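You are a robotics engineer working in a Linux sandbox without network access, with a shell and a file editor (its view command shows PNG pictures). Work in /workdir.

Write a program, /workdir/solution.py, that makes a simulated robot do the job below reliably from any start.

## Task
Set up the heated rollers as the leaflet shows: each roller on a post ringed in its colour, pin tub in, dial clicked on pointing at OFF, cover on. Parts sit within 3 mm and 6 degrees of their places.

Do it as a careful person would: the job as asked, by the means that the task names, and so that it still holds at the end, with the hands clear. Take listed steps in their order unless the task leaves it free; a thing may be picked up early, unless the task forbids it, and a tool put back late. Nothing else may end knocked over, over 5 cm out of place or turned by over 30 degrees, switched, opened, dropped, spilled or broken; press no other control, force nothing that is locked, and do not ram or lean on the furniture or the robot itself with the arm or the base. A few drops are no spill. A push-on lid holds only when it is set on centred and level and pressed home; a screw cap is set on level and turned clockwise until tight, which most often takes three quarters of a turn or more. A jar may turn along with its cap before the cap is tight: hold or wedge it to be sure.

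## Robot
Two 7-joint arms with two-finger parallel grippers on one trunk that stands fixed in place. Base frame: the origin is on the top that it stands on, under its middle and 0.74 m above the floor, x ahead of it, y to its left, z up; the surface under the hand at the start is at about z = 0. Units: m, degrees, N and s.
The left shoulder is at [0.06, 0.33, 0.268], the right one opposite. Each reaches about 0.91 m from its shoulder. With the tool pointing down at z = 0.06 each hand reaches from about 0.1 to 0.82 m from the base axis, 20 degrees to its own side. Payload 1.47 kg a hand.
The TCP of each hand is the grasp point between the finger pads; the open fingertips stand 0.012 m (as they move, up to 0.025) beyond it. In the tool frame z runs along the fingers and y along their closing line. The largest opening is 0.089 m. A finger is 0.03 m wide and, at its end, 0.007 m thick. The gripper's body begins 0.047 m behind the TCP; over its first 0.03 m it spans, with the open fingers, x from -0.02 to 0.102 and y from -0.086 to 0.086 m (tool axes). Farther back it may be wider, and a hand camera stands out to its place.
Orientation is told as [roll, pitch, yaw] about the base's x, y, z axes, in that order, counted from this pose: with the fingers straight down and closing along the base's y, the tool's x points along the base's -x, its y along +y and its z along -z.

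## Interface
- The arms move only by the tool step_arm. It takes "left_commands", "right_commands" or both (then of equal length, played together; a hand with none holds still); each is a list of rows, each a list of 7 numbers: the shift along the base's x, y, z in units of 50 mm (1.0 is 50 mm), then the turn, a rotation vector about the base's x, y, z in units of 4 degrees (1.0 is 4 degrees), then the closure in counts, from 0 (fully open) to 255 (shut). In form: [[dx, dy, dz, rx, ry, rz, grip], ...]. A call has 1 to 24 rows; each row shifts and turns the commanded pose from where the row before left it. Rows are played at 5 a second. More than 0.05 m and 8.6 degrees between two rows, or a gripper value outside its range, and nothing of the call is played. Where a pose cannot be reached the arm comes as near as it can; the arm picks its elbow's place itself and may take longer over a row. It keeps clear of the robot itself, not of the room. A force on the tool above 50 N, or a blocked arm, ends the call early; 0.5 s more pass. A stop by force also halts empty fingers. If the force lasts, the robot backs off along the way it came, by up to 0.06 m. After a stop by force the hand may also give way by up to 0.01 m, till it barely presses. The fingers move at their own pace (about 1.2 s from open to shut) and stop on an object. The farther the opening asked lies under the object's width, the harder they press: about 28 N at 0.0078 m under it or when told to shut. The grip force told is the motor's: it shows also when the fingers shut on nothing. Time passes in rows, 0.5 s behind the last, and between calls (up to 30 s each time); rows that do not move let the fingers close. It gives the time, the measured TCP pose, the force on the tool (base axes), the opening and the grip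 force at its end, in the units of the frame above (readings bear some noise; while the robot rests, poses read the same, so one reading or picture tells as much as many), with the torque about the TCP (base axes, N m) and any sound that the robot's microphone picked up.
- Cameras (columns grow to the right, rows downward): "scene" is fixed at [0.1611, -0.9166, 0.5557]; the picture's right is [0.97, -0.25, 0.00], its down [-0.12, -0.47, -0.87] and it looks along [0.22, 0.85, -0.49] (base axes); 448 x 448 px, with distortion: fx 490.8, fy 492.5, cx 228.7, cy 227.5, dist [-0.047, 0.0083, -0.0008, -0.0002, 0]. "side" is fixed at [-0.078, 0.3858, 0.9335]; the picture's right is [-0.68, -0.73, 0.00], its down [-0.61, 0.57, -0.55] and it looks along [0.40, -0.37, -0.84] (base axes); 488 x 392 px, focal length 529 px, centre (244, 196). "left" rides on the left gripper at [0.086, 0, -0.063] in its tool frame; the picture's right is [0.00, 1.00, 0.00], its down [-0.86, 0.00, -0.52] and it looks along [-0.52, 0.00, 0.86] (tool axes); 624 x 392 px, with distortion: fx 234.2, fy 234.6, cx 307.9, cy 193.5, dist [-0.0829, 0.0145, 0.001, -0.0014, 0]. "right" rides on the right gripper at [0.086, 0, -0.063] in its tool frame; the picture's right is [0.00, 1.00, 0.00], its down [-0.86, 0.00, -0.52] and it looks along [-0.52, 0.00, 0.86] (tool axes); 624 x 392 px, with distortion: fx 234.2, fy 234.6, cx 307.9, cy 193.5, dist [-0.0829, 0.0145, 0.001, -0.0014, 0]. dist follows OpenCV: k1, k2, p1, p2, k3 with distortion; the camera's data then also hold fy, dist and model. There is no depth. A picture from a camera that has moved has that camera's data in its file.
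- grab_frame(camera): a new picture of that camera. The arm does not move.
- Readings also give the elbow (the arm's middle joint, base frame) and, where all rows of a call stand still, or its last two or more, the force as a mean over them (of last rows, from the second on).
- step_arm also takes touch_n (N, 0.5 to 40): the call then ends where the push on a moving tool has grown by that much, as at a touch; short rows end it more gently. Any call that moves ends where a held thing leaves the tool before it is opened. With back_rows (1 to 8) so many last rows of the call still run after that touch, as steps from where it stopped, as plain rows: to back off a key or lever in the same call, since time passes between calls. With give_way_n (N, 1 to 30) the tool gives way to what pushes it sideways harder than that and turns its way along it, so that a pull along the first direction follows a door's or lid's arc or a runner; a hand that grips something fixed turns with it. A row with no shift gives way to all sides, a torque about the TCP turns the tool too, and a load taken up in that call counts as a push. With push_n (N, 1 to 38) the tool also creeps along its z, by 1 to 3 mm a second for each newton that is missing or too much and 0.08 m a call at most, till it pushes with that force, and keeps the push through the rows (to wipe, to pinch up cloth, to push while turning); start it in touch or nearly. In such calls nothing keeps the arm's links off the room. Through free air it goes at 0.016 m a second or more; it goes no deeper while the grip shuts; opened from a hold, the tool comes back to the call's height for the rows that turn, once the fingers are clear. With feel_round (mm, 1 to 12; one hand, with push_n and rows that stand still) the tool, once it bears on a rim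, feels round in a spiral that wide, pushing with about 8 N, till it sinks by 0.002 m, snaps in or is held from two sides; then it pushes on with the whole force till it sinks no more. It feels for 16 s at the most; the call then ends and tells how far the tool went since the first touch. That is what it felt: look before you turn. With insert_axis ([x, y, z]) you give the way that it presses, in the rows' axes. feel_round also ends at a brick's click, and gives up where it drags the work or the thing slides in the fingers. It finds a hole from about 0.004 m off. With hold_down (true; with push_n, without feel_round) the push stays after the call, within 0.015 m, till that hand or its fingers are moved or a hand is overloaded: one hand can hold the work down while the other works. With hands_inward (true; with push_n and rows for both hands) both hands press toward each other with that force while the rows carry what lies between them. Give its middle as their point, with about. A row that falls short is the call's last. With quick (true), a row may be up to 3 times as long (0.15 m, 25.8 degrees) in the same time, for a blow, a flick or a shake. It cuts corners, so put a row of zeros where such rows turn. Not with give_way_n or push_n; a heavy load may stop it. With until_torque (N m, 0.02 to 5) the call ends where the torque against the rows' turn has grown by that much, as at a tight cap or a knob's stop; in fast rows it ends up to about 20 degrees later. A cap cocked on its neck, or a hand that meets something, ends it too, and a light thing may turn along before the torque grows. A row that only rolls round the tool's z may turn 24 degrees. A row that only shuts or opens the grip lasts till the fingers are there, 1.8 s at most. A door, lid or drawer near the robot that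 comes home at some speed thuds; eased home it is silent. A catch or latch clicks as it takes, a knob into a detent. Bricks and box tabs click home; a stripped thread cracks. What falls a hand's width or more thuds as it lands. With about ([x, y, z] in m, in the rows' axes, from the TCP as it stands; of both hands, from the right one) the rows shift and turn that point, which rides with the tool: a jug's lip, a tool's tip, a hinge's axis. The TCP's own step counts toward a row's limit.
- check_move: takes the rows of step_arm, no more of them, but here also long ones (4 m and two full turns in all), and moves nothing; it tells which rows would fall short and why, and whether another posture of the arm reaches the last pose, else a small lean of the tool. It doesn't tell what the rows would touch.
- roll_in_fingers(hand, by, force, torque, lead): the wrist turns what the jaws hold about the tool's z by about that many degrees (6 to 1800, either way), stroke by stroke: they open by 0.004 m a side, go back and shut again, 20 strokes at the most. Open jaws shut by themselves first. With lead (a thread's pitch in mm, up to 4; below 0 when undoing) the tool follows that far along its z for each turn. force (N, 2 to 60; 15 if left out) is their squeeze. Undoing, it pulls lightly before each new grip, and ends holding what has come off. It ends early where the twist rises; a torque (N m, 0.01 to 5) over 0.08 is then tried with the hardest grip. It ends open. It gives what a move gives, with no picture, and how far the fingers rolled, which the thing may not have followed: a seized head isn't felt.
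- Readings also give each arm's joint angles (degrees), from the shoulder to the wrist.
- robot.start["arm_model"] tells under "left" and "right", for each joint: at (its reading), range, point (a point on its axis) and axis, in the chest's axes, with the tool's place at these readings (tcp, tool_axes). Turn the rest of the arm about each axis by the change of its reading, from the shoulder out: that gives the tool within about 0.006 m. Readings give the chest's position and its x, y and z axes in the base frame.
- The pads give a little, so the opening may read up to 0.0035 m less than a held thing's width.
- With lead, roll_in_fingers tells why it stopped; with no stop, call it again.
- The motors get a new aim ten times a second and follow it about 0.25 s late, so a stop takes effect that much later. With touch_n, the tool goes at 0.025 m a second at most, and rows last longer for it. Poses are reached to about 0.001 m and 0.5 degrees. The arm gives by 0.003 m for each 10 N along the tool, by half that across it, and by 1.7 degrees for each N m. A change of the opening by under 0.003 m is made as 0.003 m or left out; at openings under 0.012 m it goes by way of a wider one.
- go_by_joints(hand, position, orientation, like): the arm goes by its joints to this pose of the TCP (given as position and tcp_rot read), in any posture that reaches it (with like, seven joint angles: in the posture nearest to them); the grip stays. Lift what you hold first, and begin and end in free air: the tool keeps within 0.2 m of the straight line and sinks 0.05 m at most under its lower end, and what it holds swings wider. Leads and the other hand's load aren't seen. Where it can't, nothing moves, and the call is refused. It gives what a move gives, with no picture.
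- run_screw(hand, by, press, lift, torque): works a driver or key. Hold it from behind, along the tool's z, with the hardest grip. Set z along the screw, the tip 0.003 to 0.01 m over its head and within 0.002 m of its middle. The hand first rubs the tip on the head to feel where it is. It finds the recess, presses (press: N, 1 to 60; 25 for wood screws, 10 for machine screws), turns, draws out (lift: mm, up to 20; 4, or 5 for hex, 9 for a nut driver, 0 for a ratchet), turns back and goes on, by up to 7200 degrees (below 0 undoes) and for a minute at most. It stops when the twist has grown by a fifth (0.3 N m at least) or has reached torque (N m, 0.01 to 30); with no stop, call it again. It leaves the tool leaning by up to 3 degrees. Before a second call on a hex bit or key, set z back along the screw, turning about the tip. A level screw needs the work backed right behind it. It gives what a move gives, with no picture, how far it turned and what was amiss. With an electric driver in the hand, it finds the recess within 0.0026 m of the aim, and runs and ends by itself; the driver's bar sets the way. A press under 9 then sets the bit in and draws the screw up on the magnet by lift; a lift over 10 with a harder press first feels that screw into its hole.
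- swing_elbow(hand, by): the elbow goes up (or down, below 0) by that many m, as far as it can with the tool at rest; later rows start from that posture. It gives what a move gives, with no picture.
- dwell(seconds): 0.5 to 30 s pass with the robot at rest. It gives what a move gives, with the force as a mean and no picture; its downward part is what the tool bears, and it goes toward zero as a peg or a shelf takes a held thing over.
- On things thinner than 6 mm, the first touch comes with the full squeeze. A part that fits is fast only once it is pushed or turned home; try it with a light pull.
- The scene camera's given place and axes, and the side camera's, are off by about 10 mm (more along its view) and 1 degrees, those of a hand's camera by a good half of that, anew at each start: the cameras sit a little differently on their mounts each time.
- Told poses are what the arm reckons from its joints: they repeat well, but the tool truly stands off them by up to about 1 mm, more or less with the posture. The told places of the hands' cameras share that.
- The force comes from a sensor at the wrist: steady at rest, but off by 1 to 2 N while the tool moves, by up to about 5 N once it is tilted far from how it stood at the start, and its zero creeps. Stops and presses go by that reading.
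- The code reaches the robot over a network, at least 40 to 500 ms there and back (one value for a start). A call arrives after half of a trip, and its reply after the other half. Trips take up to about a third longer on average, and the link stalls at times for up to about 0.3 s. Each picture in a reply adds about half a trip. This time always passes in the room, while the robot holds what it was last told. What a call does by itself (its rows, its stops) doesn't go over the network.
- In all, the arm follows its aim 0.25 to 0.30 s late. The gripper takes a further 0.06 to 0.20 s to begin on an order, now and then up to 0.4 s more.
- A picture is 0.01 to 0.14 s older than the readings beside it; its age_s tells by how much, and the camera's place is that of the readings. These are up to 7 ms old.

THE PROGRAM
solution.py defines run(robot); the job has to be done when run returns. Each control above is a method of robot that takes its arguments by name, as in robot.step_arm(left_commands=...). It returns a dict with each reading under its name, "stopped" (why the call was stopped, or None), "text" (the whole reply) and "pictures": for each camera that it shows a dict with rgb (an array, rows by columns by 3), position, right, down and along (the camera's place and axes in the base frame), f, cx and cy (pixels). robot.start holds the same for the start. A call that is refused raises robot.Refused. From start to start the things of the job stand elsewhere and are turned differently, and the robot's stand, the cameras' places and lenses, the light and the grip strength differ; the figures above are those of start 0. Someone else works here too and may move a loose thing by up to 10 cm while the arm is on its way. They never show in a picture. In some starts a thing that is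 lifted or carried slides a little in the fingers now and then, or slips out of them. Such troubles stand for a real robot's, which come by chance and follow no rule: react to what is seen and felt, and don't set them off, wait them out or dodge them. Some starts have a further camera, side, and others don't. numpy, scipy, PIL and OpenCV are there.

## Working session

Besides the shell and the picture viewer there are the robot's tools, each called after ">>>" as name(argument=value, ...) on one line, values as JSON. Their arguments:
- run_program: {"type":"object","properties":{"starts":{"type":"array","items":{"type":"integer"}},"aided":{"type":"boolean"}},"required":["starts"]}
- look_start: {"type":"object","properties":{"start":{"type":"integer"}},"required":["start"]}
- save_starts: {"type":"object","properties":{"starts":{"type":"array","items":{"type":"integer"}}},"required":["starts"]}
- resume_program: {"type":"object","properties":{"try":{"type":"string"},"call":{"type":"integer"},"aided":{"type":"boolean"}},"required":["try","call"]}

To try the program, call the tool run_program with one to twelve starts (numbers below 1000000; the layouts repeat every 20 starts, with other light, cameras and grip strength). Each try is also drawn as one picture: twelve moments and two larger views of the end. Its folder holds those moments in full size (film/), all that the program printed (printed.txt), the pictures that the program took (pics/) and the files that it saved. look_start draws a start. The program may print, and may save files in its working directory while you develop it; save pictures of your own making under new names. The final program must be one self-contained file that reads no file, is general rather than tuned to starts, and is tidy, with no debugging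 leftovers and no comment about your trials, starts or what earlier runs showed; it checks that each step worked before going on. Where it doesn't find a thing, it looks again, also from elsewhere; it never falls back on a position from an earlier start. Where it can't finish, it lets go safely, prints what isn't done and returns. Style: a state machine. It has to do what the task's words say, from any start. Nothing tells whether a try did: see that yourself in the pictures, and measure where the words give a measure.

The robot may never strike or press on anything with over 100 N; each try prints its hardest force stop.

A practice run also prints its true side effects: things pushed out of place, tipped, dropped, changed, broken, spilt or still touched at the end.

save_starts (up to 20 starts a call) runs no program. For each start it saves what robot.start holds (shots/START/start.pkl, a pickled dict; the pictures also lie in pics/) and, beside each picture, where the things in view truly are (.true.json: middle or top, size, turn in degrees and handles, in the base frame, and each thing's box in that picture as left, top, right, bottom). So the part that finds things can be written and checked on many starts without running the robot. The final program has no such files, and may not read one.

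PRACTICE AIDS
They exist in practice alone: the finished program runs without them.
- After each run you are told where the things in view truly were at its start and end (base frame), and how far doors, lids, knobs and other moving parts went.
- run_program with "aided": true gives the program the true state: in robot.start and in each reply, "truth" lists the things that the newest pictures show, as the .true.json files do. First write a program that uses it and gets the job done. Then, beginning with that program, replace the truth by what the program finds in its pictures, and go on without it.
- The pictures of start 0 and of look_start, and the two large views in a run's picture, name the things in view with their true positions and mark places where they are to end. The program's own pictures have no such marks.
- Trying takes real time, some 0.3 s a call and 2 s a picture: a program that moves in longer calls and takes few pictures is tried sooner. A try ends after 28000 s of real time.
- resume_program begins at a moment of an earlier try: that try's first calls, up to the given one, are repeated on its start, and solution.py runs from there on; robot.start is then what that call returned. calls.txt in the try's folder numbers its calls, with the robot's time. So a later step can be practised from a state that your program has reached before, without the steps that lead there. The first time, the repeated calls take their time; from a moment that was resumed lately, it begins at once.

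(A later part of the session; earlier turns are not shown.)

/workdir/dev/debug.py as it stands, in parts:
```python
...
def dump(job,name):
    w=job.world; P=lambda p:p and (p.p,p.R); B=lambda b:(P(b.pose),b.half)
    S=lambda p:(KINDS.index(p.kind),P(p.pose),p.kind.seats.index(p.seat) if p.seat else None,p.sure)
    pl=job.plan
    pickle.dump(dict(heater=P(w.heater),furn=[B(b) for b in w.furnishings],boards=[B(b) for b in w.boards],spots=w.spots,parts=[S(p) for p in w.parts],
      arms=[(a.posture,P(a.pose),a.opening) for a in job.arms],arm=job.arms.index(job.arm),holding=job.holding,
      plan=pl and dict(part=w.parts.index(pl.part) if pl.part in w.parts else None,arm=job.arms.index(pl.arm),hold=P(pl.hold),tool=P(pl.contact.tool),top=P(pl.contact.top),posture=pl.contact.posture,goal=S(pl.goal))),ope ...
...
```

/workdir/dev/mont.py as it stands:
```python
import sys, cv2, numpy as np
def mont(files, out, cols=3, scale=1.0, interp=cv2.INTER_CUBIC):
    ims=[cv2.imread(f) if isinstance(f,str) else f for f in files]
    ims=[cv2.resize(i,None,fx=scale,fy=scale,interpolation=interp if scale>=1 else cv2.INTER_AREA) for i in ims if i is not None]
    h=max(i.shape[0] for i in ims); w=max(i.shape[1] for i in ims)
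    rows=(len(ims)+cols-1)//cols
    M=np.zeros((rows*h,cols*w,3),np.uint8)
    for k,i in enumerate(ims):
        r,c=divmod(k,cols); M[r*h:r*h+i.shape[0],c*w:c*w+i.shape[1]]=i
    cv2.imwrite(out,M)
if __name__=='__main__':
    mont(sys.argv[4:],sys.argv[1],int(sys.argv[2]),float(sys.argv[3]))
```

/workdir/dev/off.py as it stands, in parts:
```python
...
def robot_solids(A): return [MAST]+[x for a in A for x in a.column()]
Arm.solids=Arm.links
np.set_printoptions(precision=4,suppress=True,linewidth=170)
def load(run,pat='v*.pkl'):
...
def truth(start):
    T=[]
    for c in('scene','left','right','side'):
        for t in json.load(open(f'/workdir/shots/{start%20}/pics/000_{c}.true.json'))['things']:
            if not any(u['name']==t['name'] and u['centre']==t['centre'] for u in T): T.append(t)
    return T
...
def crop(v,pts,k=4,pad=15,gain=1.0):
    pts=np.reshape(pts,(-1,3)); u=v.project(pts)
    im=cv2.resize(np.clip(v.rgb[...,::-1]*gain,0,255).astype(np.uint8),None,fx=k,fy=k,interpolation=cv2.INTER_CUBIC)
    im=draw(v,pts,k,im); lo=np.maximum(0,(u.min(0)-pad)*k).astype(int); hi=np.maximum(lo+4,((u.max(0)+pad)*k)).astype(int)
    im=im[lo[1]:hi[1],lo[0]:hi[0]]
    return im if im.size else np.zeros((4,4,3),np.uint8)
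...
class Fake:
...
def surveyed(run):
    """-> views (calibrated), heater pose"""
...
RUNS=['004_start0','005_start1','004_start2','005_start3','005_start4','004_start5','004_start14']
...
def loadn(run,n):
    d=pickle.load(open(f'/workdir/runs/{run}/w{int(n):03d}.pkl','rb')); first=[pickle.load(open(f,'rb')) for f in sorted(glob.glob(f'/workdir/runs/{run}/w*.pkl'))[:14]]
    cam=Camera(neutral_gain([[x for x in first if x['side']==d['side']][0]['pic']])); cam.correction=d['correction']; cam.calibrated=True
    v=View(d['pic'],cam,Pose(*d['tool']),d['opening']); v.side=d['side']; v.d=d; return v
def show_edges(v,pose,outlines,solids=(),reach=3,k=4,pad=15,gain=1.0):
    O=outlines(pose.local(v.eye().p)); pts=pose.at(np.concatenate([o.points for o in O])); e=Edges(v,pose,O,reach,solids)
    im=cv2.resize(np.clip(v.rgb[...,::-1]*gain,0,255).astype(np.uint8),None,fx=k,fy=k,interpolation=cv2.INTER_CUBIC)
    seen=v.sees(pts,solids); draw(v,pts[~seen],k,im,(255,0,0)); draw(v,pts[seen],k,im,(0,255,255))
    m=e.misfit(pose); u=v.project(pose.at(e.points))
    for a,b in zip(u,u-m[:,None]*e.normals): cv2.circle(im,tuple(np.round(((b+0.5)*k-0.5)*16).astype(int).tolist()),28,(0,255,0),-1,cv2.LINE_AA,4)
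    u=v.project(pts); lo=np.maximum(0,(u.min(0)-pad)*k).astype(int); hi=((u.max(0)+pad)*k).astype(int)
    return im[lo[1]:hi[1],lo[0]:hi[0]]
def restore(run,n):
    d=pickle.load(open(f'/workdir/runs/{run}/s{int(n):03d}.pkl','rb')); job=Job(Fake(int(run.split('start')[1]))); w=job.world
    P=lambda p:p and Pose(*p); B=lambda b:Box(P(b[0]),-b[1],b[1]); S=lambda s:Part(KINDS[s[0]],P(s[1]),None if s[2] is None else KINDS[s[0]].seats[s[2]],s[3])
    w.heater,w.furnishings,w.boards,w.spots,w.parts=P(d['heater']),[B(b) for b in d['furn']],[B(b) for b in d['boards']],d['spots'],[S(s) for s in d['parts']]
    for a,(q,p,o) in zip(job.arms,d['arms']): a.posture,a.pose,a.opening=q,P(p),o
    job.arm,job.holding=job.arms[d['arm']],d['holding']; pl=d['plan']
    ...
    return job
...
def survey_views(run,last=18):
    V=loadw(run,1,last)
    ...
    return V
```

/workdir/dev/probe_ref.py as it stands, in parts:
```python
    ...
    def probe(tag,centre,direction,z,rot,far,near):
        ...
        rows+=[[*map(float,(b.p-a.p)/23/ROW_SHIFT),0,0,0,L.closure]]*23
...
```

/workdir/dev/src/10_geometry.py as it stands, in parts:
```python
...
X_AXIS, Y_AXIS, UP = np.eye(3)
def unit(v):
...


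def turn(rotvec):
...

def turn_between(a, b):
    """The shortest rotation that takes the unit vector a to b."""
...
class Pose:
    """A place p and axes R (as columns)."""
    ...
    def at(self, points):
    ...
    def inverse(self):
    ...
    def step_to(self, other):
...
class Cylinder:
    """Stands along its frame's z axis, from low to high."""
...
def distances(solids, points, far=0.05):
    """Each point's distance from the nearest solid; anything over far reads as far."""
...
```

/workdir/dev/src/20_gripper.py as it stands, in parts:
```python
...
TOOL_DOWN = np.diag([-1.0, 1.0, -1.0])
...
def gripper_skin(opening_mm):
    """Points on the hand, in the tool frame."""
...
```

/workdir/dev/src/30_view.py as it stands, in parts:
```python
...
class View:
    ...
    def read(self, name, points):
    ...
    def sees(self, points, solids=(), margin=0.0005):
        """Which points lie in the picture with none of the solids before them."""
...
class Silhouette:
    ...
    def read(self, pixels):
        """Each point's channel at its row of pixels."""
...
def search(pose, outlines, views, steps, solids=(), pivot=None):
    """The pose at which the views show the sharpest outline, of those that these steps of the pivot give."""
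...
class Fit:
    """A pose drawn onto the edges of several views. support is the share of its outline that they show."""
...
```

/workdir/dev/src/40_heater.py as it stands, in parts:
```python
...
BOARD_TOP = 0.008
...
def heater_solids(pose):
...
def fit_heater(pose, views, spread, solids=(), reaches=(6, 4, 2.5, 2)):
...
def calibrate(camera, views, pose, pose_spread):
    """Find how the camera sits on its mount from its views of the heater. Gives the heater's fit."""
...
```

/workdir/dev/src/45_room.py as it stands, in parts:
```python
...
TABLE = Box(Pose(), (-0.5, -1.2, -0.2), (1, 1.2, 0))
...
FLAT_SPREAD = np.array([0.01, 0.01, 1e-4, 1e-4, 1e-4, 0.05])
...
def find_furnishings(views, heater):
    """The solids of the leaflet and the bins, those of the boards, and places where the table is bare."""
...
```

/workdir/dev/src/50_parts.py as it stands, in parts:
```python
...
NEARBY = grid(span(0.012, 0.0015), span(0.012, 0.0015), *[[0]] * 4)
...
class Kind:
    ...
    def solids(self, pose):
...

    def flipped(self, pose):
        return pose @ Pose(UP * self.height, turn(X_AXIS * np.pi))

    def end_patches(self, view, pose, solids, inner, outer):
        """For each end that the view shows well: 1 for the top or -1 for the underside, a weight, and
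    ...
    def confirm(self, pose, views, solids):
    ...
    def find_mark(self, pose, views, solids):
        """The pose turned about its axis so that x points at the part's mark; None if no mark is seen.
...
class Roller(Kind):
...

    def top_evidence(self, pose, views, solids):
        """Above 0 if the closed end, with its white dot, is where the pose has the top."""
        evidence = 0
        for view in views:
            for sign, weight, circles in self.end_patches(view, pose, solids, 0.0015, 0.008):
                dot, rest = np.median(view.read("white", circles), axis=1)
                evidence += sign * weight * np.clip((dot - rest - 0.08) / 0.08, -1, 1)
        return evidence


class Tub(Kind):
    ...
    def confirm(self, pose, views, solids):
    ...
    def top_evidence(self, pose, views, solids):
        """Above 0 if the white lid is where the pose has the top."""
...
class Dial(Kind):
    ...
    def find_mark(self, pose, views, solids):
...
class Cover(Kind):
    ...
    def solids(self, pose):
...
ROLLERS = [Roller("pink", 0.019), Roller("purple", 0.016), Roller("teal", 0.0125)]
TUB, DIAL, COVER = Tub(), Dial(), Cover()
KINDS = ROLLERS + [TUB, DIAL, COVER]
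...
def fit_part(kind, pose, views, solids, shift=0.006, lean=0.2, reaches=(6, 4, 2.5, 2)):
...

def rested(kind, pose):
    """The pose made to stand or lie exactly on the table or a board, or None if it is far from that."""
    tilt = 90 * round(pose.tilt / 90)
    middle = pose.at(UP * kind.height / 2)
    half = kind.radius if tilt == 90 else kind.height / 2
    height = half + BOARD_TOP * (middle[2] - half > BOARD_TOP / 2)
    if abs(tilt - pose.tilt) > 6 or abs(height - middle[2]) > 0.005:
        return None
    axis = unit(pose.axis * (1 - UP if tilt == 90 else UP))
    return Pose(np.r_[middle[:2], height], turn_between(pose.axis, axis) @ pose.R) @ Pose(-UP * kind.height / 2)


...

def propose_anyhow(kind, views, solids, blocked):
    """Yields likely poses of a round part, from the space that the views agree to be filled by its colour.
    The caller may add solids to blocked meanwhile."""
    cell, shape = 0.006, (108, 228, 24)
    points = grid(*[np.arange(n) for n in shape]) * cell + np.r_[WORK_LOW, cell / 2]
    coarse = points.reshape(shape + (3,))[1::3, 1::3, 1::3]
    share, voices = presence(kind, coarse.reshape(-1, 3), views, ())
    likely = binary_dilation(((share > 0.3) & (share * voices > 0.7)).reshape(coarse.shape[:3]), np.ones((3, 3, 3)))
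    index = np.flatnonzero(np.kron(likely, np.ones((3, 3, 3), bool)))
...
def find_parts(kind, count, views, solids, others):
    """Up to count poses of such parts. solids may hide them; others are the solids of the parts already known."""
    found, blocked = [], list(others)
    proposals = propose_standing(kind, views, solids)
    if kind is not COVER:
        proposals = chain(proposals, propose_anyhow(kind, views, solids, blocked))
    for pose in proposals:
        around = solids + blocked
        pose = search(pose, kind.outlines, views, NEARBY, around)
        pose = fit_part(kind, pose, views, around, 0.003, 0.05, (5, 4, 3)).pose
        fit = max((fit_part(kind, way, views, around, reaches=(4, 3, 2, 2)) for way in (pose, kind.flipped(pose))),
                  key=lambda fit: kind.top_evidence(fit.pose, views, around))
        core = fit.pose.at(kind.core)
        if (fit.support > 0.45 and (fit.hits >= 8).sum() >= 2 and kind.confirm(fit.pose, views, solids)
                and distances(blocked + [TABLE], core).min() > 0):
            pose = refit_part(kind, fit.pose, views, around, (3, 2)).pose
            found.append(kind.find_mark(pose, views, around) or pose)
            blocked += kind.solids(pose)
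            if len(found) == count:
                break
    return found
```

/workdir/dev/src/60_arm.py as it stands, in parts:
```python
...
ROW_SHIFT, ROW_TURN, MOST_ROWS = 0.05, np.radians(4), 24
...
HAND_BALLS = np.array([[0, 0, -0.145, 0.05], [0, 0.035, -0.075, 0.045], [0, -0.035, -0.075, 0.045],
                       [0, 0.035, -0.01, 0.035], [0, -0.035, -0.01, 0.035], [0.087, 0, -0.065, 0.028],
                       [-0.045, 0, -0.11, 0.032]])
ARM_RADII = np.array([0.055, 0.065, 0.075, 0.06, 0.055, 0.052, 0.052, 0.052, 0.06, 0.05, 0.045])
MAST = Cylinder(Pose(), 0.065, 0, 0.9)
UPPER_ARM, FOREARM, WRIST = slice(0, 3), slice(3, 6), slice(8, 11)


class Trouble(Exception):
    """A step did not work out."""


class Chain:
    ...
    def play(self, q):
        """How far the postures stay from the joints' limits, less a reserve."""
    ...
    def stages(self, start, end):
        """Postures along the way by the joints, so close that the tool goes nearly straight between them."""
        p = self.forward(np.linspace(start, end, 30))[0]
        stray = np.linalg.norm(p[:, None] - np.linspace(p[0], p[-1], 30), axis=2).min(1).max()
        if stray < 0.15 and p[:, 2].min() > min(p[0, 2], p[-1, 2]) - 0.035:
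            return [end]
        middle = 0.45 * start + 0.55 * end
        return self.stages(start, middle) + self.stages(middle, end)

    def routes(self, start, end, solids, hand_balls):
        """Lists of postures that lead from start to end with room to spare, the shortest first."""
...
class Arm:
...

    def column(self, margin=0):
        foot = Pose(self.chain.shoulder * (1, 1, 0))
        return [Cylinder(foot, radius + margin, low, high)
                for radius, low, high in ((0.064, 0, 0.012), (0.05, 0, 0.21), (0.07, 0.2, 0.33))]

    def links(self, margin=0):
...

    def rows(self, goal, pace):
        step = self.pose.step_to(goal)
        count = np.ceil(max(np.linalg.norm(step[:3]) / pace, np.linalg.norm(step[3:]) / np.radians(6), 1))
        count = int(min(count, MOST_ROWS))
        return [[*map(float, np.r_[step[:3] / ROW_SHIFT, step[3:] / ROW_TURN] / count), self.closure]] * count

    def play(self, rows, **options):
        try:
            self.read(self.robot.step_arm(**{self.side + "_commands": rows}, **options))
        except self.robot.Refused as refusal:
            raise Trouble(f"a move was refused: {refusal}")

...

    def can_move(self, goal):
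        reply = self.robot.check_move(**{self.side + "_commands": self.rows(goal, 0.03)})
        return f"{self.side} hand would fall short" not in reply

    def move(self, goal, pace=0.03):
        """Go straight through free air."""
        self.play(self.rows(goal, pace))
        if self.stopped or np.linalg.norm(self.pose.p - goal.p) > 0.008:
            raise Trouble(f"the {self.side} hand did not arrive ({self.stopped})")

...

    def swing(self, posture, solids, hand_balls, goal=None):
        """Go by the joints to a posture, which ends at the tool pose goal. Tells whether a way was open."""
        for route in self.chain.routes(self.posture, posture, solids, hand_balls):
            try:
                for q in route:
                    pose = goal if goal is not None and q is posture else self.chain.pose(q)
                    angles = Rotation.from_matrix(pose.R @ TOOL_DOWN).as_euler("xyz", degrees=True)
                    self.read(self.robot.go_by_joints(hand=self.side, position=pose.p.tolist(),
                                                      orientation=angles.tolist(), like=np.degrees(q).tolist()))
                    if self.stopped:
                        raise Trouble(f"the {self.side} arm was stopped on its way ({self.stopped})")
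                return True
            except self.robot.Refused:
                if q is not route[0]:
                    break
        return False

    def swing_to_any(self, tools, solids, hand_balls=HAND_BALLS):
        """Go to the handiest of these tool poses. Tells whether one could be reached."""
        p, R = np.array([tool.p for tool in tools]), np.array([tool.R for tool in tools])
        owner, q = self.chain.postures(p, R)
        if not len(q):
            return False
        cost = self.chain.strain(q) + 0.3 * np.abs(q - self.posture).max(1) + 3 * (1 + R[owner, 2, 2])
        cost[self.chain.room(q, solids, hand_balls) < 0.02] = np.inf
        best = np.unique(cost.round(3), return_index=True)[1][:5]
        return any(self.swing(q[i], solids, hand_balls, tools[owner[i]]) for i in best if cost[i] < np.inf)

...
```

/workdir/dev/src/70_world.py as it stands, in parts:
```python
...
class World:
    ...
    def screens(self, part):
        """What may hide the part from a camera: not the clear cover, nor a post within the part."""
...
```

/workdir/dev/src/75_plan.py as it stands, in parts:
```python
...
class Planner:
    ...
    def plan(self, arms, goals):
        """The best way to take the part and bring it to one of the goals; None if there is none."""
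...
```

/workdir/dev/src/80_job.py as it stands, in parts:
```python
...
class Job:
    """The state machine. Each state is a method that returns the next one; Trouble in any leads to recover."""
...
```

```bash
cd /workdir/dev; cat > t20.py <<'E'
from off import *
import re
O=pickle.load(open('/workdir/runs/011_start17/probe.pkl','rb')); job=Job(Fake(17)); R,L=job.arms
print(O[3][4][:500])
for tag,a,b,rot,t,rq in O:
    m=re.search(r'fall short: rows? (\d+)[^(]*\(row (\d+): ([^;]*); short by ([\d.]+) m and ([\d.]+)',t)
    c=np.array([0.06,-0.33 if tag=='other' else 0.33]); e=Rotation.from_matrix(rot@TOOL_DOWN).as_euler('xyz',degrees=True).round()
    if not m: print(tag,a[2],e,t[:80]); continue
    k=int(m.group(2)); p=a+(b-a)*(k-1)/23; p=p+unit(a-b)*float(m.group(4)); tool=Pose(p,rot)
    col=(R if tag=='other' else L).column()
    g=distances(col,tool.at(HAND_BALLS[:,:3]),0.3)-HAND_BALLS[:,3]; gs=distances(col,tool.at(gripper_skin(45)),0.3).min()
    print(tag,a[2],e,k,m.group(3)[:40],'r %.3f'%np.linalg.norm(p[:2]-c),'balls %.3f'%g.min(),g.argmin(),'skin %.3f'%gs)
E
python t20.py
```

```text
left hand would fall short: row 17, 18, 19, 20, 21, 22, 23, 24 (row 17: the arm would meet the robot's body; short by 0.007 m and 0.0 degrees; no clear posture reaches the last pose from here)
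other 0.05 [  0.   0. -90.] 18 the arm would meet the other arm r 0.164 balls 0.040 2 skin 0.049
other 0.05 [  0.   0. -45.] 18 the arm would meet the other arm r 0.165 balls 0.036 2 skin 0.038
other 0.05 [0. 0. 0.] 18 the arm would meet the other arm r 0.165 balls 0.023 5 skin 0.030
other 0.05 [ 0.  0. 45.] 17 the arm would meet the robot's body r 0.177 balls 0.017 5 skin 0.024
other 0.05 [ 0.  0. 90.] 18 the arm would meet the other arm r 0.166 balls 0.042 1 skin 0.051
other 0.05 [  0.   0. 135.] 18 the arm would meet the other arm r 0.167 balls 0.038 1 skin 0.039
other 0.05 [  0.   0. 180.] 18 the arm would meet the other arm r 0.167 balls 0.041 6 skin 0.040
other 0.12 [  0.   0. -90.] 18 the arm would meet the other arm r 0.170 balls 0.026 2 skin 0.038
other 0.12 [  0.   0. -45.] 17 the arm would meet the other arm r 0.174 balls 0.026 2 skin 0.030
other 0.12 [0. 0. 0.] 16 the arm would meet the other arm r 0.190 balls 0.028 5 skin 0.032
other 0.12 [ 0.  0. 45.] 18 the arm would meet the other arm r 0.167 balls -0.007 5 skin -0.002
other 0.12 [ 0.  0. 90.] 17 the arm would meet the other arm r 0.177 balls 0.033 1 skin 0.044
other 0.12 [  0.   0. 135.] 18 the arm would meet the other arm r 0.171 balls 0.023 1 skin 0.027
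other 0.12 [  0.   0. 180.] 17 the arm would meet the other arm r 0.179 balls 0.040 6 skin 0.049
other 0.2 [  0.   0. -90.] 15 the arm would meet the other arm r 0.196 balls 0.052 2 skin 0.060
other 0.2 [  0.   0. -45.] 17 the arm would meet the other arm r 0.182 balls 0.033 2 skin 0.034
other 0.2 [0. 0. 0.] 12 the arm would meet the other arm r 0.230 balls 0.064 5 skin 0.070
other 0.2 [ 0.  0. 45.] 14 the arm would meet the other arm r 0.205 balls 0.025 5 skin 0.031
other 0.2 [ 0.  0. 90.] 15 the arm would meet the other arm r 0.196 balls 0.052 1 skin 0.060
other 0.2 [  0.   0. 135.] 17 the arm would meet the other arm r 0.177 balls 0.028 1 skin 0.029
other 0.2 [  0.   0. 180.] 17 the arm would meet the other arm r 0.182 balls 0.043 6 skin 0.052
other 0.27 [  0.   0. -90.] 16 the arm would meet the other arm r 0.189 balls 0.046 2 skin 0.053
other 0.27 [  0.   0. -45.] 19 the arm would meet the other arm r 0.162 balls 0.015 2 skin 0.015
other 0.27 [0. 0. 0.] 14 the arm would meet the other arm r 0.211 balls 0.046 5 skin 0.052
other 0.27 [ 0.  0. 45.] 19 the arm would meet the other arm r 0.162 balls -0.016 5 skin -0.011
other 0.27 [ 0.  0. 90.] 16 the arm would meet the other arm r 0.189 balls 0.046 1 skin 0.053
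other 0.27 [  0.   0. 135.] 19 the arm would meet the other arm r 0.159 balls 0.012 1 skin 0.012
other 0.27 [  0.   0. 180.] 20 the arm would meet the other arm r 0.152 balls 0.024 1 skin 0.034
own 0.03 [0. 0. 0.] 10 the arm would meet the robot's body r 0.196 balls 0.031 5 skin 0.042
own 0.03 [ 0.  0. 90.] 12 joint 4 at its end (1 is at the shoulder r 0.180 balls 0.050 1 skin 0.051
own 0.03 [ 0. 30.  0.] 16 the arm would meet the robot's body r 0.134 balls 0.013 5 skin 0.018
own 0.03 [30.  0. 90.] 17 the arm would meet the robot's body r 0.125 balls 0.015 3 skin 0.027
own 0.03 [ 0. 45.  0.] 20 the arm would meet the robot's body r 0.100 balls 0.007 5 skin 0.010
own 0.03 [45.  0. 90.] 18 the arm would meet the robot's body r 0.122 balls 0.019 3 skin 0.031
own 0.03 [ 0. 60.  0.] 19 the arm would meet the robot's body r 0.106 balls 0.026 3 skin 0.025
own 0.03 [60.  0. 90.] 18 the arm would meet the robot's body r 0.120 balls 0.026 3 skin 0.035
own 0.03 [ 0. 80.  0.] 19 the arm would meet the robot's body r 0.106 balls 0.025 3 skin 0.024
own 0.03 [80.  0. 90.] 19 the arm would meet the robot's body r 0.112 balls 0.029 4 skin 0.029
own 0.06 [0. 0. 0.] 12 the arm would meet the robot's body r 0.182 balls 0.017 5 skin 0.028
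own 0.06 [ 0.  0. 90.] 13 joint 4 at its end (1 is at the shoulder r 0.166 balls 0.036 1 skin 0.037
own 0.06 [ 0. 30.  0.] 17 the arm would meet the robot's body r 0.124 balls 0.003 5 skin 0.008
own 0.06 [30.  0. 90.] 17 the arm would meet the robot's body r 0.125 balls 0.015 3 skin 0.037
own 0.06 [ 0. 45.  0.] 19 the arm would meet the robot's body r 0.109 balls 0.012 5 skin 0.019
own 0.06 [45.  0. 90.] 18 the arm would meet the robot's body r 0.122 balls 0.019 3 skin 0.035
own 0.06 [ 0. 60.  0.] 19 the arm would meet the robot's body r 0.109 balls 0.033 5 skin 0.034
own 0.06 [60.  0. 90.] 18 the arm would meet the robot's body r 0.120 balls 0.026 3 skin 0.035
own 0.06 [ 0. 80.  0.] 19 the arm would meet the robot's body r 0.106 balls 0.036 3 skin 0.033
own 0.06 [80.  0. 90.] 19 the arm would meet the robot's body r 0.112 balls 0.031 4 skin 0.034
own 0.12 [0. 0. 0.] 12 the arm would meet the robot's body r 0.178 balls -0.002 5 skin 0.004
own 0.12 [ 0.  0. 90.] 14 the arm would meet the robot's body r 0.159 balls 0.009 1 skin 0.017
own 0.12 [ 0. 30.  0.] 17 the arm would meet the robot's body r 0.126 balls -0.015 5 skin -0.010
own 0.12 [30.  0. 90.] 19 the arm would meet the robot's body r 0.113 balls 0.003 3 skin 0.005
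own 0.12 [ 0. 45.  0.] 20 the arm would meet the robot's body r 0.098 balls -0.015 5 skin -0.012
own 0.12 [45.  0. 90.] 19 the arm would meet the robot's body r 0.110 balls 0.007 3 skin 0.023
own 0.12 [ 0. 60.  0.] 20 the arm would meet the robot's body r 0.099 balls 0.014 5 skin 0.018
own 0.12 [60.  0. 90.] 19 the arm would meet the robot's body r 0.109 balls 0.015 3 skin 0.024
own 0.12 [ 0. 80.  0.] 20 the arm would meet the robot's body r 0.096 balls 0.027 3 skin 0.024
own 0.12 [80.  0. 90.] 19 the arm would meet the robot's body r 0.104 balls 0.023 3 skin 0.026
```

```bash
cd /workdir/dev; cat > t21.py <<'E'
from off import *
run='010_start13'; job=restore(run,3); V=survey_views(run); w=job.world
part=w.parts[2]; k=part.kind; ims=[]
print(part.pose.p,part.pose.tilt)
for pose in (part.pose,k.flipped(part.pose)):
    f=fit_part(k,pose,V,w.screens(part),reaches=(4,3,2,2)); print(f.support,f.pose.p,f.pose.tilt,k.top_evidence(f.pose,V,w.screens(part)))
for v in V:
    for sign,weight,circles in k.end_patches(v,part.pose,w.screens(part),0.0015,0.008):
        print(sign,round(weight,2),np.median(v.read('white',circles),axis=1)); ims.append(cv2.resize(crop(v,circles[:,::3],6,14),(200,200)))
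v=loadn('010_start16',20); j=restore('010_start16',7)
a=show_edges(v,v.tool@j.plan.hold.inverse(),TUB.outlines,reach=4)
v=loadn('010_start16',22); j=restore('010_start16',10); p=[p for p in j.world.parts if p.kind is TUB][0]
b=show_edges(v,p.pose,TUB.outlines,reach=4,k=6)
top=np.hstack((ims+[ims[0]*0]*6)[:6]); cv2.imwrite('/workdir/view/a.png',np.vstack([top,np.hstack([cv2.resize(a,(600,600)),cv2.resize(b,(600,600))])]))
E
python t21.py
```

```text
[0.338  0.2162 0.0743] 177.57850945442206
0.0 [0.338  0.2162 0.0743] 177.57850945442206 -3.5871845574377335
0.09732360097323602 [0.3383 0.2203 0.0079] 1.8530627114996305 4.310073448403196
-1 0.42 [0.704  0.5744]
-1 0.33 [0.7426 0.7087]
-1 0.47 [0.8246 0.7772]
-1 0.36 [0.6808 0.6352]
-1 0.52 [0.901 0.655]
-1 0.49 [0.8    0.6739]
-1 0.35 [0.8544 0.7352]
-1 0.37 [0.8707 0.7135]
-1 0.53 [0.9087 0.6444]
-1 0.4 [0.898  0.6037]
-1 0.4 [0.9208 0.6591]
-1 0.59 [0.9127 0.705 ]
-1 0.61 [0.9368 0.7595]
```

View /workdir/view/a.png

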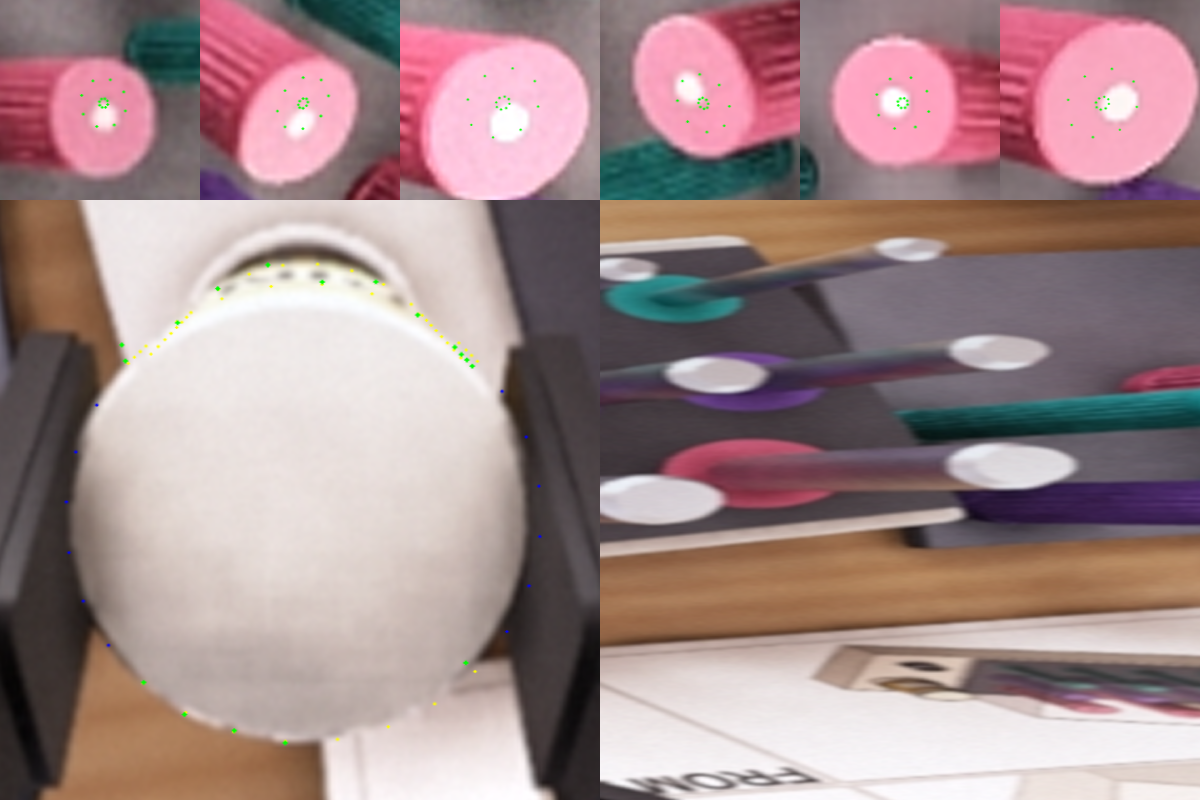

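```bash
cd /workdir/dev; sed -i 's/KINDS.index(p.kind)/_KINDS.index(p.kind)/; s/^_k=\[0\]/_k=[0]; _KINDS=list(KINDS)/' debug.py; cat > t21.py <<'E'
from off import *
run='010_start13'; job=restore(run,4); V=survey_views(run); w=job.world
k=ROLLERS[0]; solids=w.furnishings+heater_solids(w.heater); blocked=[]
for pose in islice(propose_anyhow(k,V,solids,blocked),3):
    around=solids+blocked
    print('prop',pose.at(UP*0.034),pose.tilt)
    pose = search(pose, k.outlines, V, NEARBY, around); print(' search',pose.at(UP*0.034))
    f = fit_part(k, pose, V, around, 0.003, 0.05, (5, 4, 3)); pose=f.pose; print(' fit',f.support,pose.at(UP*0.034),pose.tilt)
    for way in (pose,k.flipped(pose)):
        f=fit_part(k,way,V,around,reaches=(4,3,2,2)); print('  way',f.support,f.pose.at(UP*0.034),f.pose.tilt,k.top_evidence(f.pose,V,around))
    blocked+=k.solids(pose)
ims=[]
for v in V:
    if v.sees(pose.at(k.core)).all(): ims.append(cv2.resize(show_edges(v,pose,k.outlines,k=5,pad=8),(300,300)))
ims=(ims+[ims[0]*0]*12)[:12]
cv2.imwrite('/workdir/view/a.png',np.vstack([np.hstack(ims[i:i+4]) for i in (0,4,8)]))
for s in('right','left'): print([v.camera.correction for v in V if v.side==s][0])
E
python t21.py; grep heater ../runs/010_start13/log.txt | head -8
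```

```text
prop [0.24  0.364 0.045] 0.0
 search [0.2385 0.3625 0.045 ]
 fit 0.6545454545454545 [0.2369 0.3644 0.0417] 0.7367221902136177
  way 0.649090909090909 [0.2366 0.3646 0.0416] 0.5999472148221839 2.14145826935742
  way 0.6317991631799164 [0.2366 0.3646 0.0414] 179.40247193043976 -2.14914927585131
prop [0.39  0.358 0.039] 19.999999999999993
 search [0.3855 0.3535 0.039 ]
 fit 0.42286751361161523 [0.3885 0.358  0.0412] 12.310883592998394
  way 0.6875 [0.3904 0.3631 0.0411] 0.5409383054859607 2.1634278405130374
  way 0.6914893617021277 [0.3904 0.3632 0.0409] 179.5338140168756 -2.1736650792680394
prop [0.336 0.214 0.039] 19.999999999999993
 search [0.3345 0.2095 0.039 ]
 fit 0.34951456310679613 [0.3376 0.2115 0.0376] 18.106002873111702
  way 0.4172749391727494 [0.3381 0.2134 0.0388] 12.149936143101653 -4.177595036331182
  way 0.48467966573816157 [0.3381 0.2153 0.0392] 172.14299472898375 5.256561665363429
[-0.0013  0.0006  0.0038  0.0064  0.0033 -0.0025]
[ 0.0023  0.0019 -0.0013 -0.0057  0.0045  0.0013]
[22] heater [ 0.2815 -0.0684  0.0001] [0.9991 0.0412] 0.9620637329286799 [-0.0013  0.0006  0.0038  0.0064  0.0033 -0.0025]
[66] heater [ 0.2812 -0.0667 -0.    ] [0.9984 0.0562] 0.9649568308786186 [ 0.0023  0.0019 -0.0013 -0.0057  0.0045  0.0013]
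[140] heater sup 0.93 [353] [-0.2576  0.1213 -0.0257] [ 0.0381 -0.0402 -0.7498]
[144] heater sup 0.87 [241] [-0.1942 -0.4573 -0.0991] [ 0.0742 -0.0296 -0.001 ]
```

```bash
cd /workdir/dev; cat > t22.py <<'E'
from off import *
for run in ('010_start13','010_start16','010_start17','008_start13','008_start16','008_start17'):
    V=survey_views(run); job=restore(run,3); T=[t for t in truth(int(run.split('start')[1])) if t['name']=='roller heater'][0]
    out=[]
    for s in('right','left'):
        W=[v for v in V if v.side==s]; cam=W[0].camera; c0=cam.correction.copy()
        a=fit_heater(job.world.heater,W[:5],FLAT_SPREAD)
        f=calibrate(cam,W,a.pose,[0.03,0.03,0.0003,0.001,0.001,0.2])
        yaw=lambda p:np.degrees(np.arctan2(p.R[1,0],p.R[0,0]))
        print(run,s,'before',a.pose.p[:2],'%.2f'%yaw(a.pose),'after',f.pose.p[:2],'%.2f'%yaw(f.pose),'true',T['centre'][:2],T['yaw'],f.hits,(cam.correction-c0)*1000)
E
python t22.py
```

```text
010_start13 right before [ 0.2815 -0.0684] 2.37 after [ 0.2814 -0.0684] 3.00 true [0.282, -0.067] 3.0 [396 378 399 364 364 327 187 367 359] [ -1.0343   1.5715  -0.0935   5.5232   3.6751 -10.7831]
010_start13 left before [ 0.2812 -0.0667] 3.22 after [ 0.2811 -0.0667] 3.13 true [0.282, -0.067] 3.0 [377 382 390 363 387 228 117 127 325] [ 0.0833  0.1697 -0.1152  0.5392 -0.2764  1.6109]
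010_start16 right before [0.2962 0.0205] -83.52 after [0.2962 0.0205] -83.13 true [0.296, 0.022] -83.0 [396 363 385 389 369 251 163 196 282] [-0.0511 -0.0998  0.0318 -0.3065  0.3294 -6.8233]
010_start16 left before [0.2953 0.0215] -83.37 after [0.2952 0.0217] -83.10 true [0.296, 0.022] -83.0 [406 391 370 393 374 342 205 364 380] [ 0.1774  0.2549 -0.617   0.9659 -0.5682 -4.7848]
010_start17 right before [0.2839 0.0176] -96.56 after [0.2839 0.0176] -96.32 true [0.285, 0.018] -96.0 [391 352 372 399 370 231 102 222 292] [ 0.5834  0.3097  0.2155  1.0624 -1.7864 -4.1875]
010_start17 left before [0.2846 0.0187] -95.80 after [0.2847 0.0187] -96.32 true [0.285, 0.018] -96.0 [399 375 362 363 390 304 205 360 371] [ 0.5351  0.013   0.11    0.0417 -1.7702  8.8974]Traceback (most recent call last):
  File "/workdir/dev/t22.py", line 3, in <module>
    V=survey_views(run); job=restore(run,3); T=[t for t in truth(int(run.split('start')[1])) if t['name']=='roller heater'][0]
                             ~~~~~~~^^^^^^^
  File "/workdir/dev/off.py", line 105, in restore
    d=pickle.load(open(f'/workdir/runs/{run}/s{int(n):03d}.pkl','rb')); job=Job(Fake(int(run.split('start')[1]))); w=job.world
                  ~~~~^^^^^^^^^^^^^^^^^^^^^^^^^^^^^^^^^^^^^^^^^^^^^^^
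FileNotFoundError: [Errno 2] No such file or directory: '/workdir/runs/008_start13/s003.pkl'
```

```bash
cd /workdir/dev; cp -r src /workdir/dev/src_bak1; python - <<'E'
import re
def sub(f,a,b,n=1):
    s=open('src/'+f).read(); assert a in s,(f,a); open('src/'+f,'w').write(s.replace(a,b,n))
# arm
sub('60_arm.py','''MAST = Cylinder(Pose(), 0.065, 0, 0.9)
''','''MAST = Cylinder(Pose(), 0.065, 0, 0.9)

# The column under a shoulder as radii and heights, and the space round it that either arm refuses to enter.
COLUMN = [(0.064, 0, 0.012), (0.05, 0, 0.21), (0.07, 0.2, 0.33)]
OWN_KEEP_OUT = [(0.082, 0, 0.11), (0.066, 0.11, 0.2), (0.07, 0.2, 0.33)]
OTHER_KEEP_OUT = [(0.098, 0, 0.17), (0.133, 0.17, 0.34)]
''')
sub('60_arm.py','''    def column(self, margin=0):
        foot = Pose(self.chain.shoulder * (1, 1, 0))
        return [Cylinder(foot, radius + margin, low, high)
                for radius, low, high in ((0.064, 0, 0.012), (0.05, 0, 0.21), (0.07, 0.2, 0.33))]
''','''    def column(self, shape=COLUMN):
        return [Cylinder(Pose(self.chain.shoulder * (1, 1, 0)), *sizes) for sizes in shape]
''')
sub('60_arm.py','''        middle = 0.45 * start + 0.55 * end
''','''        middle = max((start + share * (end - start) for share in (0.5, 0.35, 0.65)), key=lambda q: min(abs(q[5]), 0.3))
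''')
s=open('src/60_arm.py').read()
a=s.index('    def rows(self'); b=s.index('    def play(self, rows')
s=s[:a]+'''    def row(self, step):
        return [*map(float, np.r_[step[:3] / ROW_SHIFT, step[3:] / ROW_TURN]), self.closure]

    def rows(self, goal, pace):
        step = self.pose.step_to(goal)
        count = np.ceil(max(np.linalg.norm(step[:3]) / pace, np.linalg.norm(step[3:]) / np.radians(6), 1))
        count = int(min(count, MOST_ROWS))
        return [self.row(step / count)] * count

'''+s[b:]
a=s.index('    def can_move('); b=s.index('    def move(self')
s=s[:a]+'''    def can_move(self, *goals):
        """Whether the robot would take the tool through these poses."""
        rows = [self.row(start.step_to(end) / 4) for start, end in zip((self.pose,) + goals, goals) for _ in range(4)]
        return f"{self.side} hand would fall short" not in self.robot.check_move(**{self.side + "_commands": rows})

'''+s[b:]
a=s.index('    def swing(self'); b=s.index('    def swing_to_any')
s=s[:a]+'''    def go(self, posture, tool):
        """One stretch by the joints. Tells whether the robot took it."""
        angles = Rotation.from_matrix(tool.R @ TOOL_DOWN).as_euler("xyz", degrees=True)
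        try:
            self.read(self.robot.go_by_joints(hand=self.side, position=tool.p.tolist(), orientation=angles.tolist(),
                                              like=np.degrees(posture).tolist()))
        except self.robot.Refused:
            return False
        if self.stopped:
            raise Trouble(f"the {self.side} arm was stopped on its way ({self.stopped})")
        return True

    def swing(self, posture, tool, solids, hand_balls):
        """Go by the joints to a posture and its tool pose. Tells whether a way was open."""
        for _ in range(3):
            start = self.posture
            for route in self.chain.routes(start, posture, solids, hand_balls):
                if all(self.go(q, self.chain.pose(q)) for q in route[:-1]) and self.go(posture, tool):
                    return True
                if self.posture is not start:
                    break
            else:
                break
        return False

'''+s[b:]
s=s.replace("self.swing(q[i], solids, hand_balls, tools[owner[i]])","self.swing(q[i], tools[owner[i]], solids, hand_balls)")
open('src/60_arm.py','w').write(s)

# parts
s=open('src/50_parts.py').read()
a=s.index('def rested('); b=s.index('def propose_anyhow')
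s=s[:a]+'''def rested(kind, pose, degrees=1, metres=0.001):
    """The pose made to stand or lie exactly on the table or a board, or None if it is too far from that."""
    tilt = 90 * round(pose.tilt / 90)
    middle = pose.at(UP * kind.height / 2)
    half = kind.radius if tilt == 90 else kind.height / 2
    height = half + BOARD_TOP * (middle[2] - half > BOARD_TOP / 2)
    if abs(tilt - pose.tilt) > degrees or abs(height - middle[2]) > metres:
        return None
    axis = unit(pose.axis * (1 - UP if tilt == 90 else UP))
    return Pose(np.r_[middle[:2], height], turn_between(pose.axis, axis) @ pose.R) @ Pose(-UP * kind.height / 2)


def refit_part(kind, pose, views, solids):
    """Fit a part whose height and tilt are known; one that rests flat is kept so."""
    flat = rested(kind, pose)
    spread = [0.003, 0.003, 1e-4, 1e-3, 1e-3, 0.05] if flat else [0.001] * 3 + [0.03] * 3
    pose = search(flat or pose, kind.outlines, views, NEARBY, solids)
    return Fit(pose, kind.outlines, views, spread, solids, (5, 3, 2, 2))


def settle(kind, pose, views, solids):
    """The fit of a part near this rough pose; it rests flat unless the views speak against that."""
    free = fit_part(kind, pose, views, solids, reaches=(5, 4, 3, 3, 2, 2))
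    flat = rested(kind, free.pose, 22, 0.007)
    flat = flat and refit_part(kind, flat, views, solids)
    return flat if flat and flat.support > free.support - 0.05 else free


'''+s[b:]
a=s.index('        pose = search(pose, kind.outlines, views, NEARBY, around)'); 
s=s[:a]+'''        pose = search(pose, kind.outlines, views, NEARBY, around)
        pose = fit_part(kind, pose, views, around, 0.003, 0.05, (5, 4, 3)).pose
        fit = max((settle(kind, way, views, around) for way in kind.ways_up(pose)),
                  key=lambda fit: np.tanh(kind.top_evidence(fit.pose, views, around)) + 4 * fit.support)
        if (fit.support > 0.45 and (fit.hits >= 8).sum() >= 2 and kind.confirm(fit.pose, views, solids)
                and distances(blocked + [TABLE], fit.pose.at(kind.core)).min() > 0):
            found.append(kind.find_mark(fit.pose, views, around) or fit.pose)
            blocked += kind.solids(fit.pose)
            if len(found) == count:
                break
    return found


'''
s=s.replace('''    def flipped(self, pose):
        return pose @ Pose(UP * self.height, turn(X_AXIS * np.pi))
''','''    def ways_up(self, pose):
        """The poses in which the part fills about the same space."""
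        return [pose, pose @ Pose(UP * self.height, turn(X_AXIS * np.pi))]
''')
s=s.replace('''    def top_evidence(self, pose, views, solids):
        return 9.0
''','''    def ways_up(self, pose):
        return [pose]

    def top_evidence(self, pose, views, solids):
        return 9.0
''')
open('src/50_parts.py','w').write(s)
E
cat > t9.py <<'E'
from off import *
NAMES={'pink roller':'pink hair roller','purple roller':'purple hair roller','teal roller':'teal hair roller','pin tub':'pin tub','dial':'heat dial','cover':'roller cover'}
ALL=RUNS+['010_start13','010_start16','010_start17']
def recal(run):
    if run[:3] in('004','005'): V,H=surveyed(run)
    else: V=survey_views(run); H=restore(run,3).world.heater
    f=f'/workdir/dev/cal3_{run}.pkl'
    if os.path.exists(f): c=pickle.load(open(f,'rb'))
    else:
        c={}
        for s in('right','left'):
            W=[v for v in V if v.side==s]; H=calibrate(W[0].camera,W,H,[0.03,0.03,0.0003,0.001,0.001,0.2]).pose; c[s]=W[0].camera.correction
        c['H']=(H.p,H.R); pickle.dump(c,open(f,'wb'))
    for v in V: v.camera.correction=c[v.side]; v.cache={}
    return V,Pose(*c['H'])
def test(run):
    V,H=recal(run); T=truth(int(run.split('start')[1]))
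    tall,boards,spots=find_furnishings(V,H)
    solids=tall+heater_solids(H); others=[]; out=[]
    for k in KINDS:
        t=time.time(); P=find_parts(k,len(k.seats),V,solids,others); dt=time.time()-t
        tt=[x for x in T if x['name']==NAMES[k.name]]; es=[]
        for p in P:
            ev=k.top_evidence(p,V,solids+others); others+=k.solids(p); c=p.at(UP*k.height/2)
            x=min(tt,key=lambda x:np.linalg.norm(c-x['centre'])); es.append('%.1f/%.0f%s'%(np.linalg.norm(c-x['centre'])*1000,p.tilt-x['tilt'],'(t%.0f ev%.1f)'%(x['tilt'],ev) if x['tilt']>3 or ev<1 else ''))
            if k in(DIAL,COVER):
                es.append('yaw%.1f'%((np.degrees(np.arctan2(p.R[1,0],p.R[0,0]))-x['yaw']-(90 if k is DIAL else 0)+90)%180-90))
        out.append('%s %d/%d %s %.0fs'%(k.name[:4],len(P),len(k.seats),' '.join(es),dt))
    print(run,' | '.join(out),flush=True)
if __name__=='__main__':
    for a in sys.argv[1:]: test(ALL[int(a)] if len(a)<3 else a)
E
sed -i 's/^Arm.solids=Arm.links/Arm.solids=Arm.links/' off.py
export OMP_NUM_THREADS=1; python t9.py 0 1 2 3 4 > o1.txt 2>&1 & python t9.py 5 6 7 8 9 > o2.txt 2>&1; wait; cat o1.txt o2.txt
```

```text
004_start0 pink 3/3 0.6/0 0.9/0 0.9/0 9s | purp 4/4 1.0/0 0.8/0 0.9/0 1.8/1(t48 ev0.3) 10s | teal 4/4 0.8/0 1.0/0 0.8/0 0.8/0 11s | pin  1/1 0.8/0 4s | dial 1/1 0.9/0 yaw-0.4 6s | cove 1/1 0.6/0 yaw0.3 3s
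005_start1 pink 3/3 1.1/0 1.1/0 1.2/0 8s | purp 4/4 0.6/0 0.9/0 1.1/0 1.2/0 11s | teal 4/4 1.2/0 1.1/0 1.0/0 1.0/0(t42 ev6.8) 10s | pin  1/1 1.6/0 4s | dial 1/1 1.2/0 yaw0.3 5s | cove 1/1 1.5/0 yaw0.1 3s
004_start2 pink 3/3 0.3/0 0.3/-0(t90 ev0.3) 0.6/0 8s | purp 4/4 1.2/1(t89 ev0.0) 0.5/0 0.5/0 0.4/0 11s | teal 4/4 0.5/0 0.7/0 0.7/0 1.0/0(t11 ev2.6) 11s | pin  1/1 1.1/0 4s | dial 1/1 2.3/0 yaw-0.4 6s | cove 1/1 1.2/0 yaw0.4 3s
005_start3 pink 3/3 0.4/1(t89 ev0.3) 0.4/0 0.5/0 8s | purp 4/4 0.3/0 0.4/0 0.5/0 0.6/0 10s | teal 4/4 0.5/0 0.2/0 0.4/0 0.7/0 11s | pin  1/1 1.5/0 4s | dial 1/1 2.1/0 yaw0.8 6s | cove 1/1 1.6/0 yaw-0.1 3s
005_start4 pink 3/3 1.4/0(t90 ev0.3) 1.5/1(t89 ev0.3) 1.4/0 8s | purp 4/4 1.3/0 1.1/0 1.2/0 1.4/0 10s | teal 4/4 1.4/0 1.2/0 1.6/0 1.5/0 10s | pin  1/1 1.9/0 3s | dial 1/1 2.4/0 yaw0.4 4s | cove 1/1 3.2/4 yaw0.7 3s
004_start5 pink 3/3 0.4/0 0.7/0 2.6/-0(t89 ev0.2) 8s | purp 4/4 0.3/0 0.7/0 1.2/1(t89 ev0.5) 1.3/-0(t90 ev0.3) 10s | teal 4/4 0.2/0 0.6/0 0.4/0 0.5/0 11s | pin  1/1 1.1/0 4s | dial 1/1 2.1/-1(t26 ev0.5) yaw0.5 5s | cove 1/1 0.8/0 yaw0.4 3s
004_start14 pink 3/3 0.4/0 0.5/0 0.6/0 8s | purp 4/4 0.4/0 1.1/0 0.2/1(t89 ev0.2) 0.7/0 11s | teal 4/4 0.8/0 1.1/1(t14 ev1.9) 0.4/0 0.8/0 10s | pin  1/1 1.4/0 4s | dial 1/1 1.6/0 yaw1.9 6s | cove 1/1 0.6/0 yaw-0.1 3s
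010_start13 pink 3/3 0.9/0 1.1/0 1.3/0 8s | purp 4/4 1.1/0 1.3/0 1.1/0 1.1/0 10s | teal 4/4 1.0/0 1.1/0 1.2/0 1.4/0(t90 ev0.8) 9s | pin  1/1 1.6/0 3s | dial 1/1 1.3/0 yaw-0.1 4s | cove 1/1 2.2/0 yaw0.2 3s
010_start16 pink 3/3 0.4/0 0.3/0 0.3/0 8s | purp 4/4 0.7/0 0.3/0 0.5/0 0.2/0 10s | teal 4/4 0.2/0 0.2/0 0.2/0 0.2/0 10s | pin  1/1 0.4/0 3s | dial 1/1 1.2/0 yaw0.7 5s | cove 1/1 1.2/3 yaw0.2 3s
010_start17 pink 3/3 1.0/0 0.8/0 0.9/0 8s | purp 4/4 0.8/0 0.6/0 0.9/0 0.9/0 10s | teal 4/4 0.7/0 0.9/0 0.9/0 0.9/0 10s | pin  1/1 1.8/0 3s | dial 1/1 2.4/0 yaw-0.6 4s | cove 1/1 3.3/4 yaw0.5 3s
```

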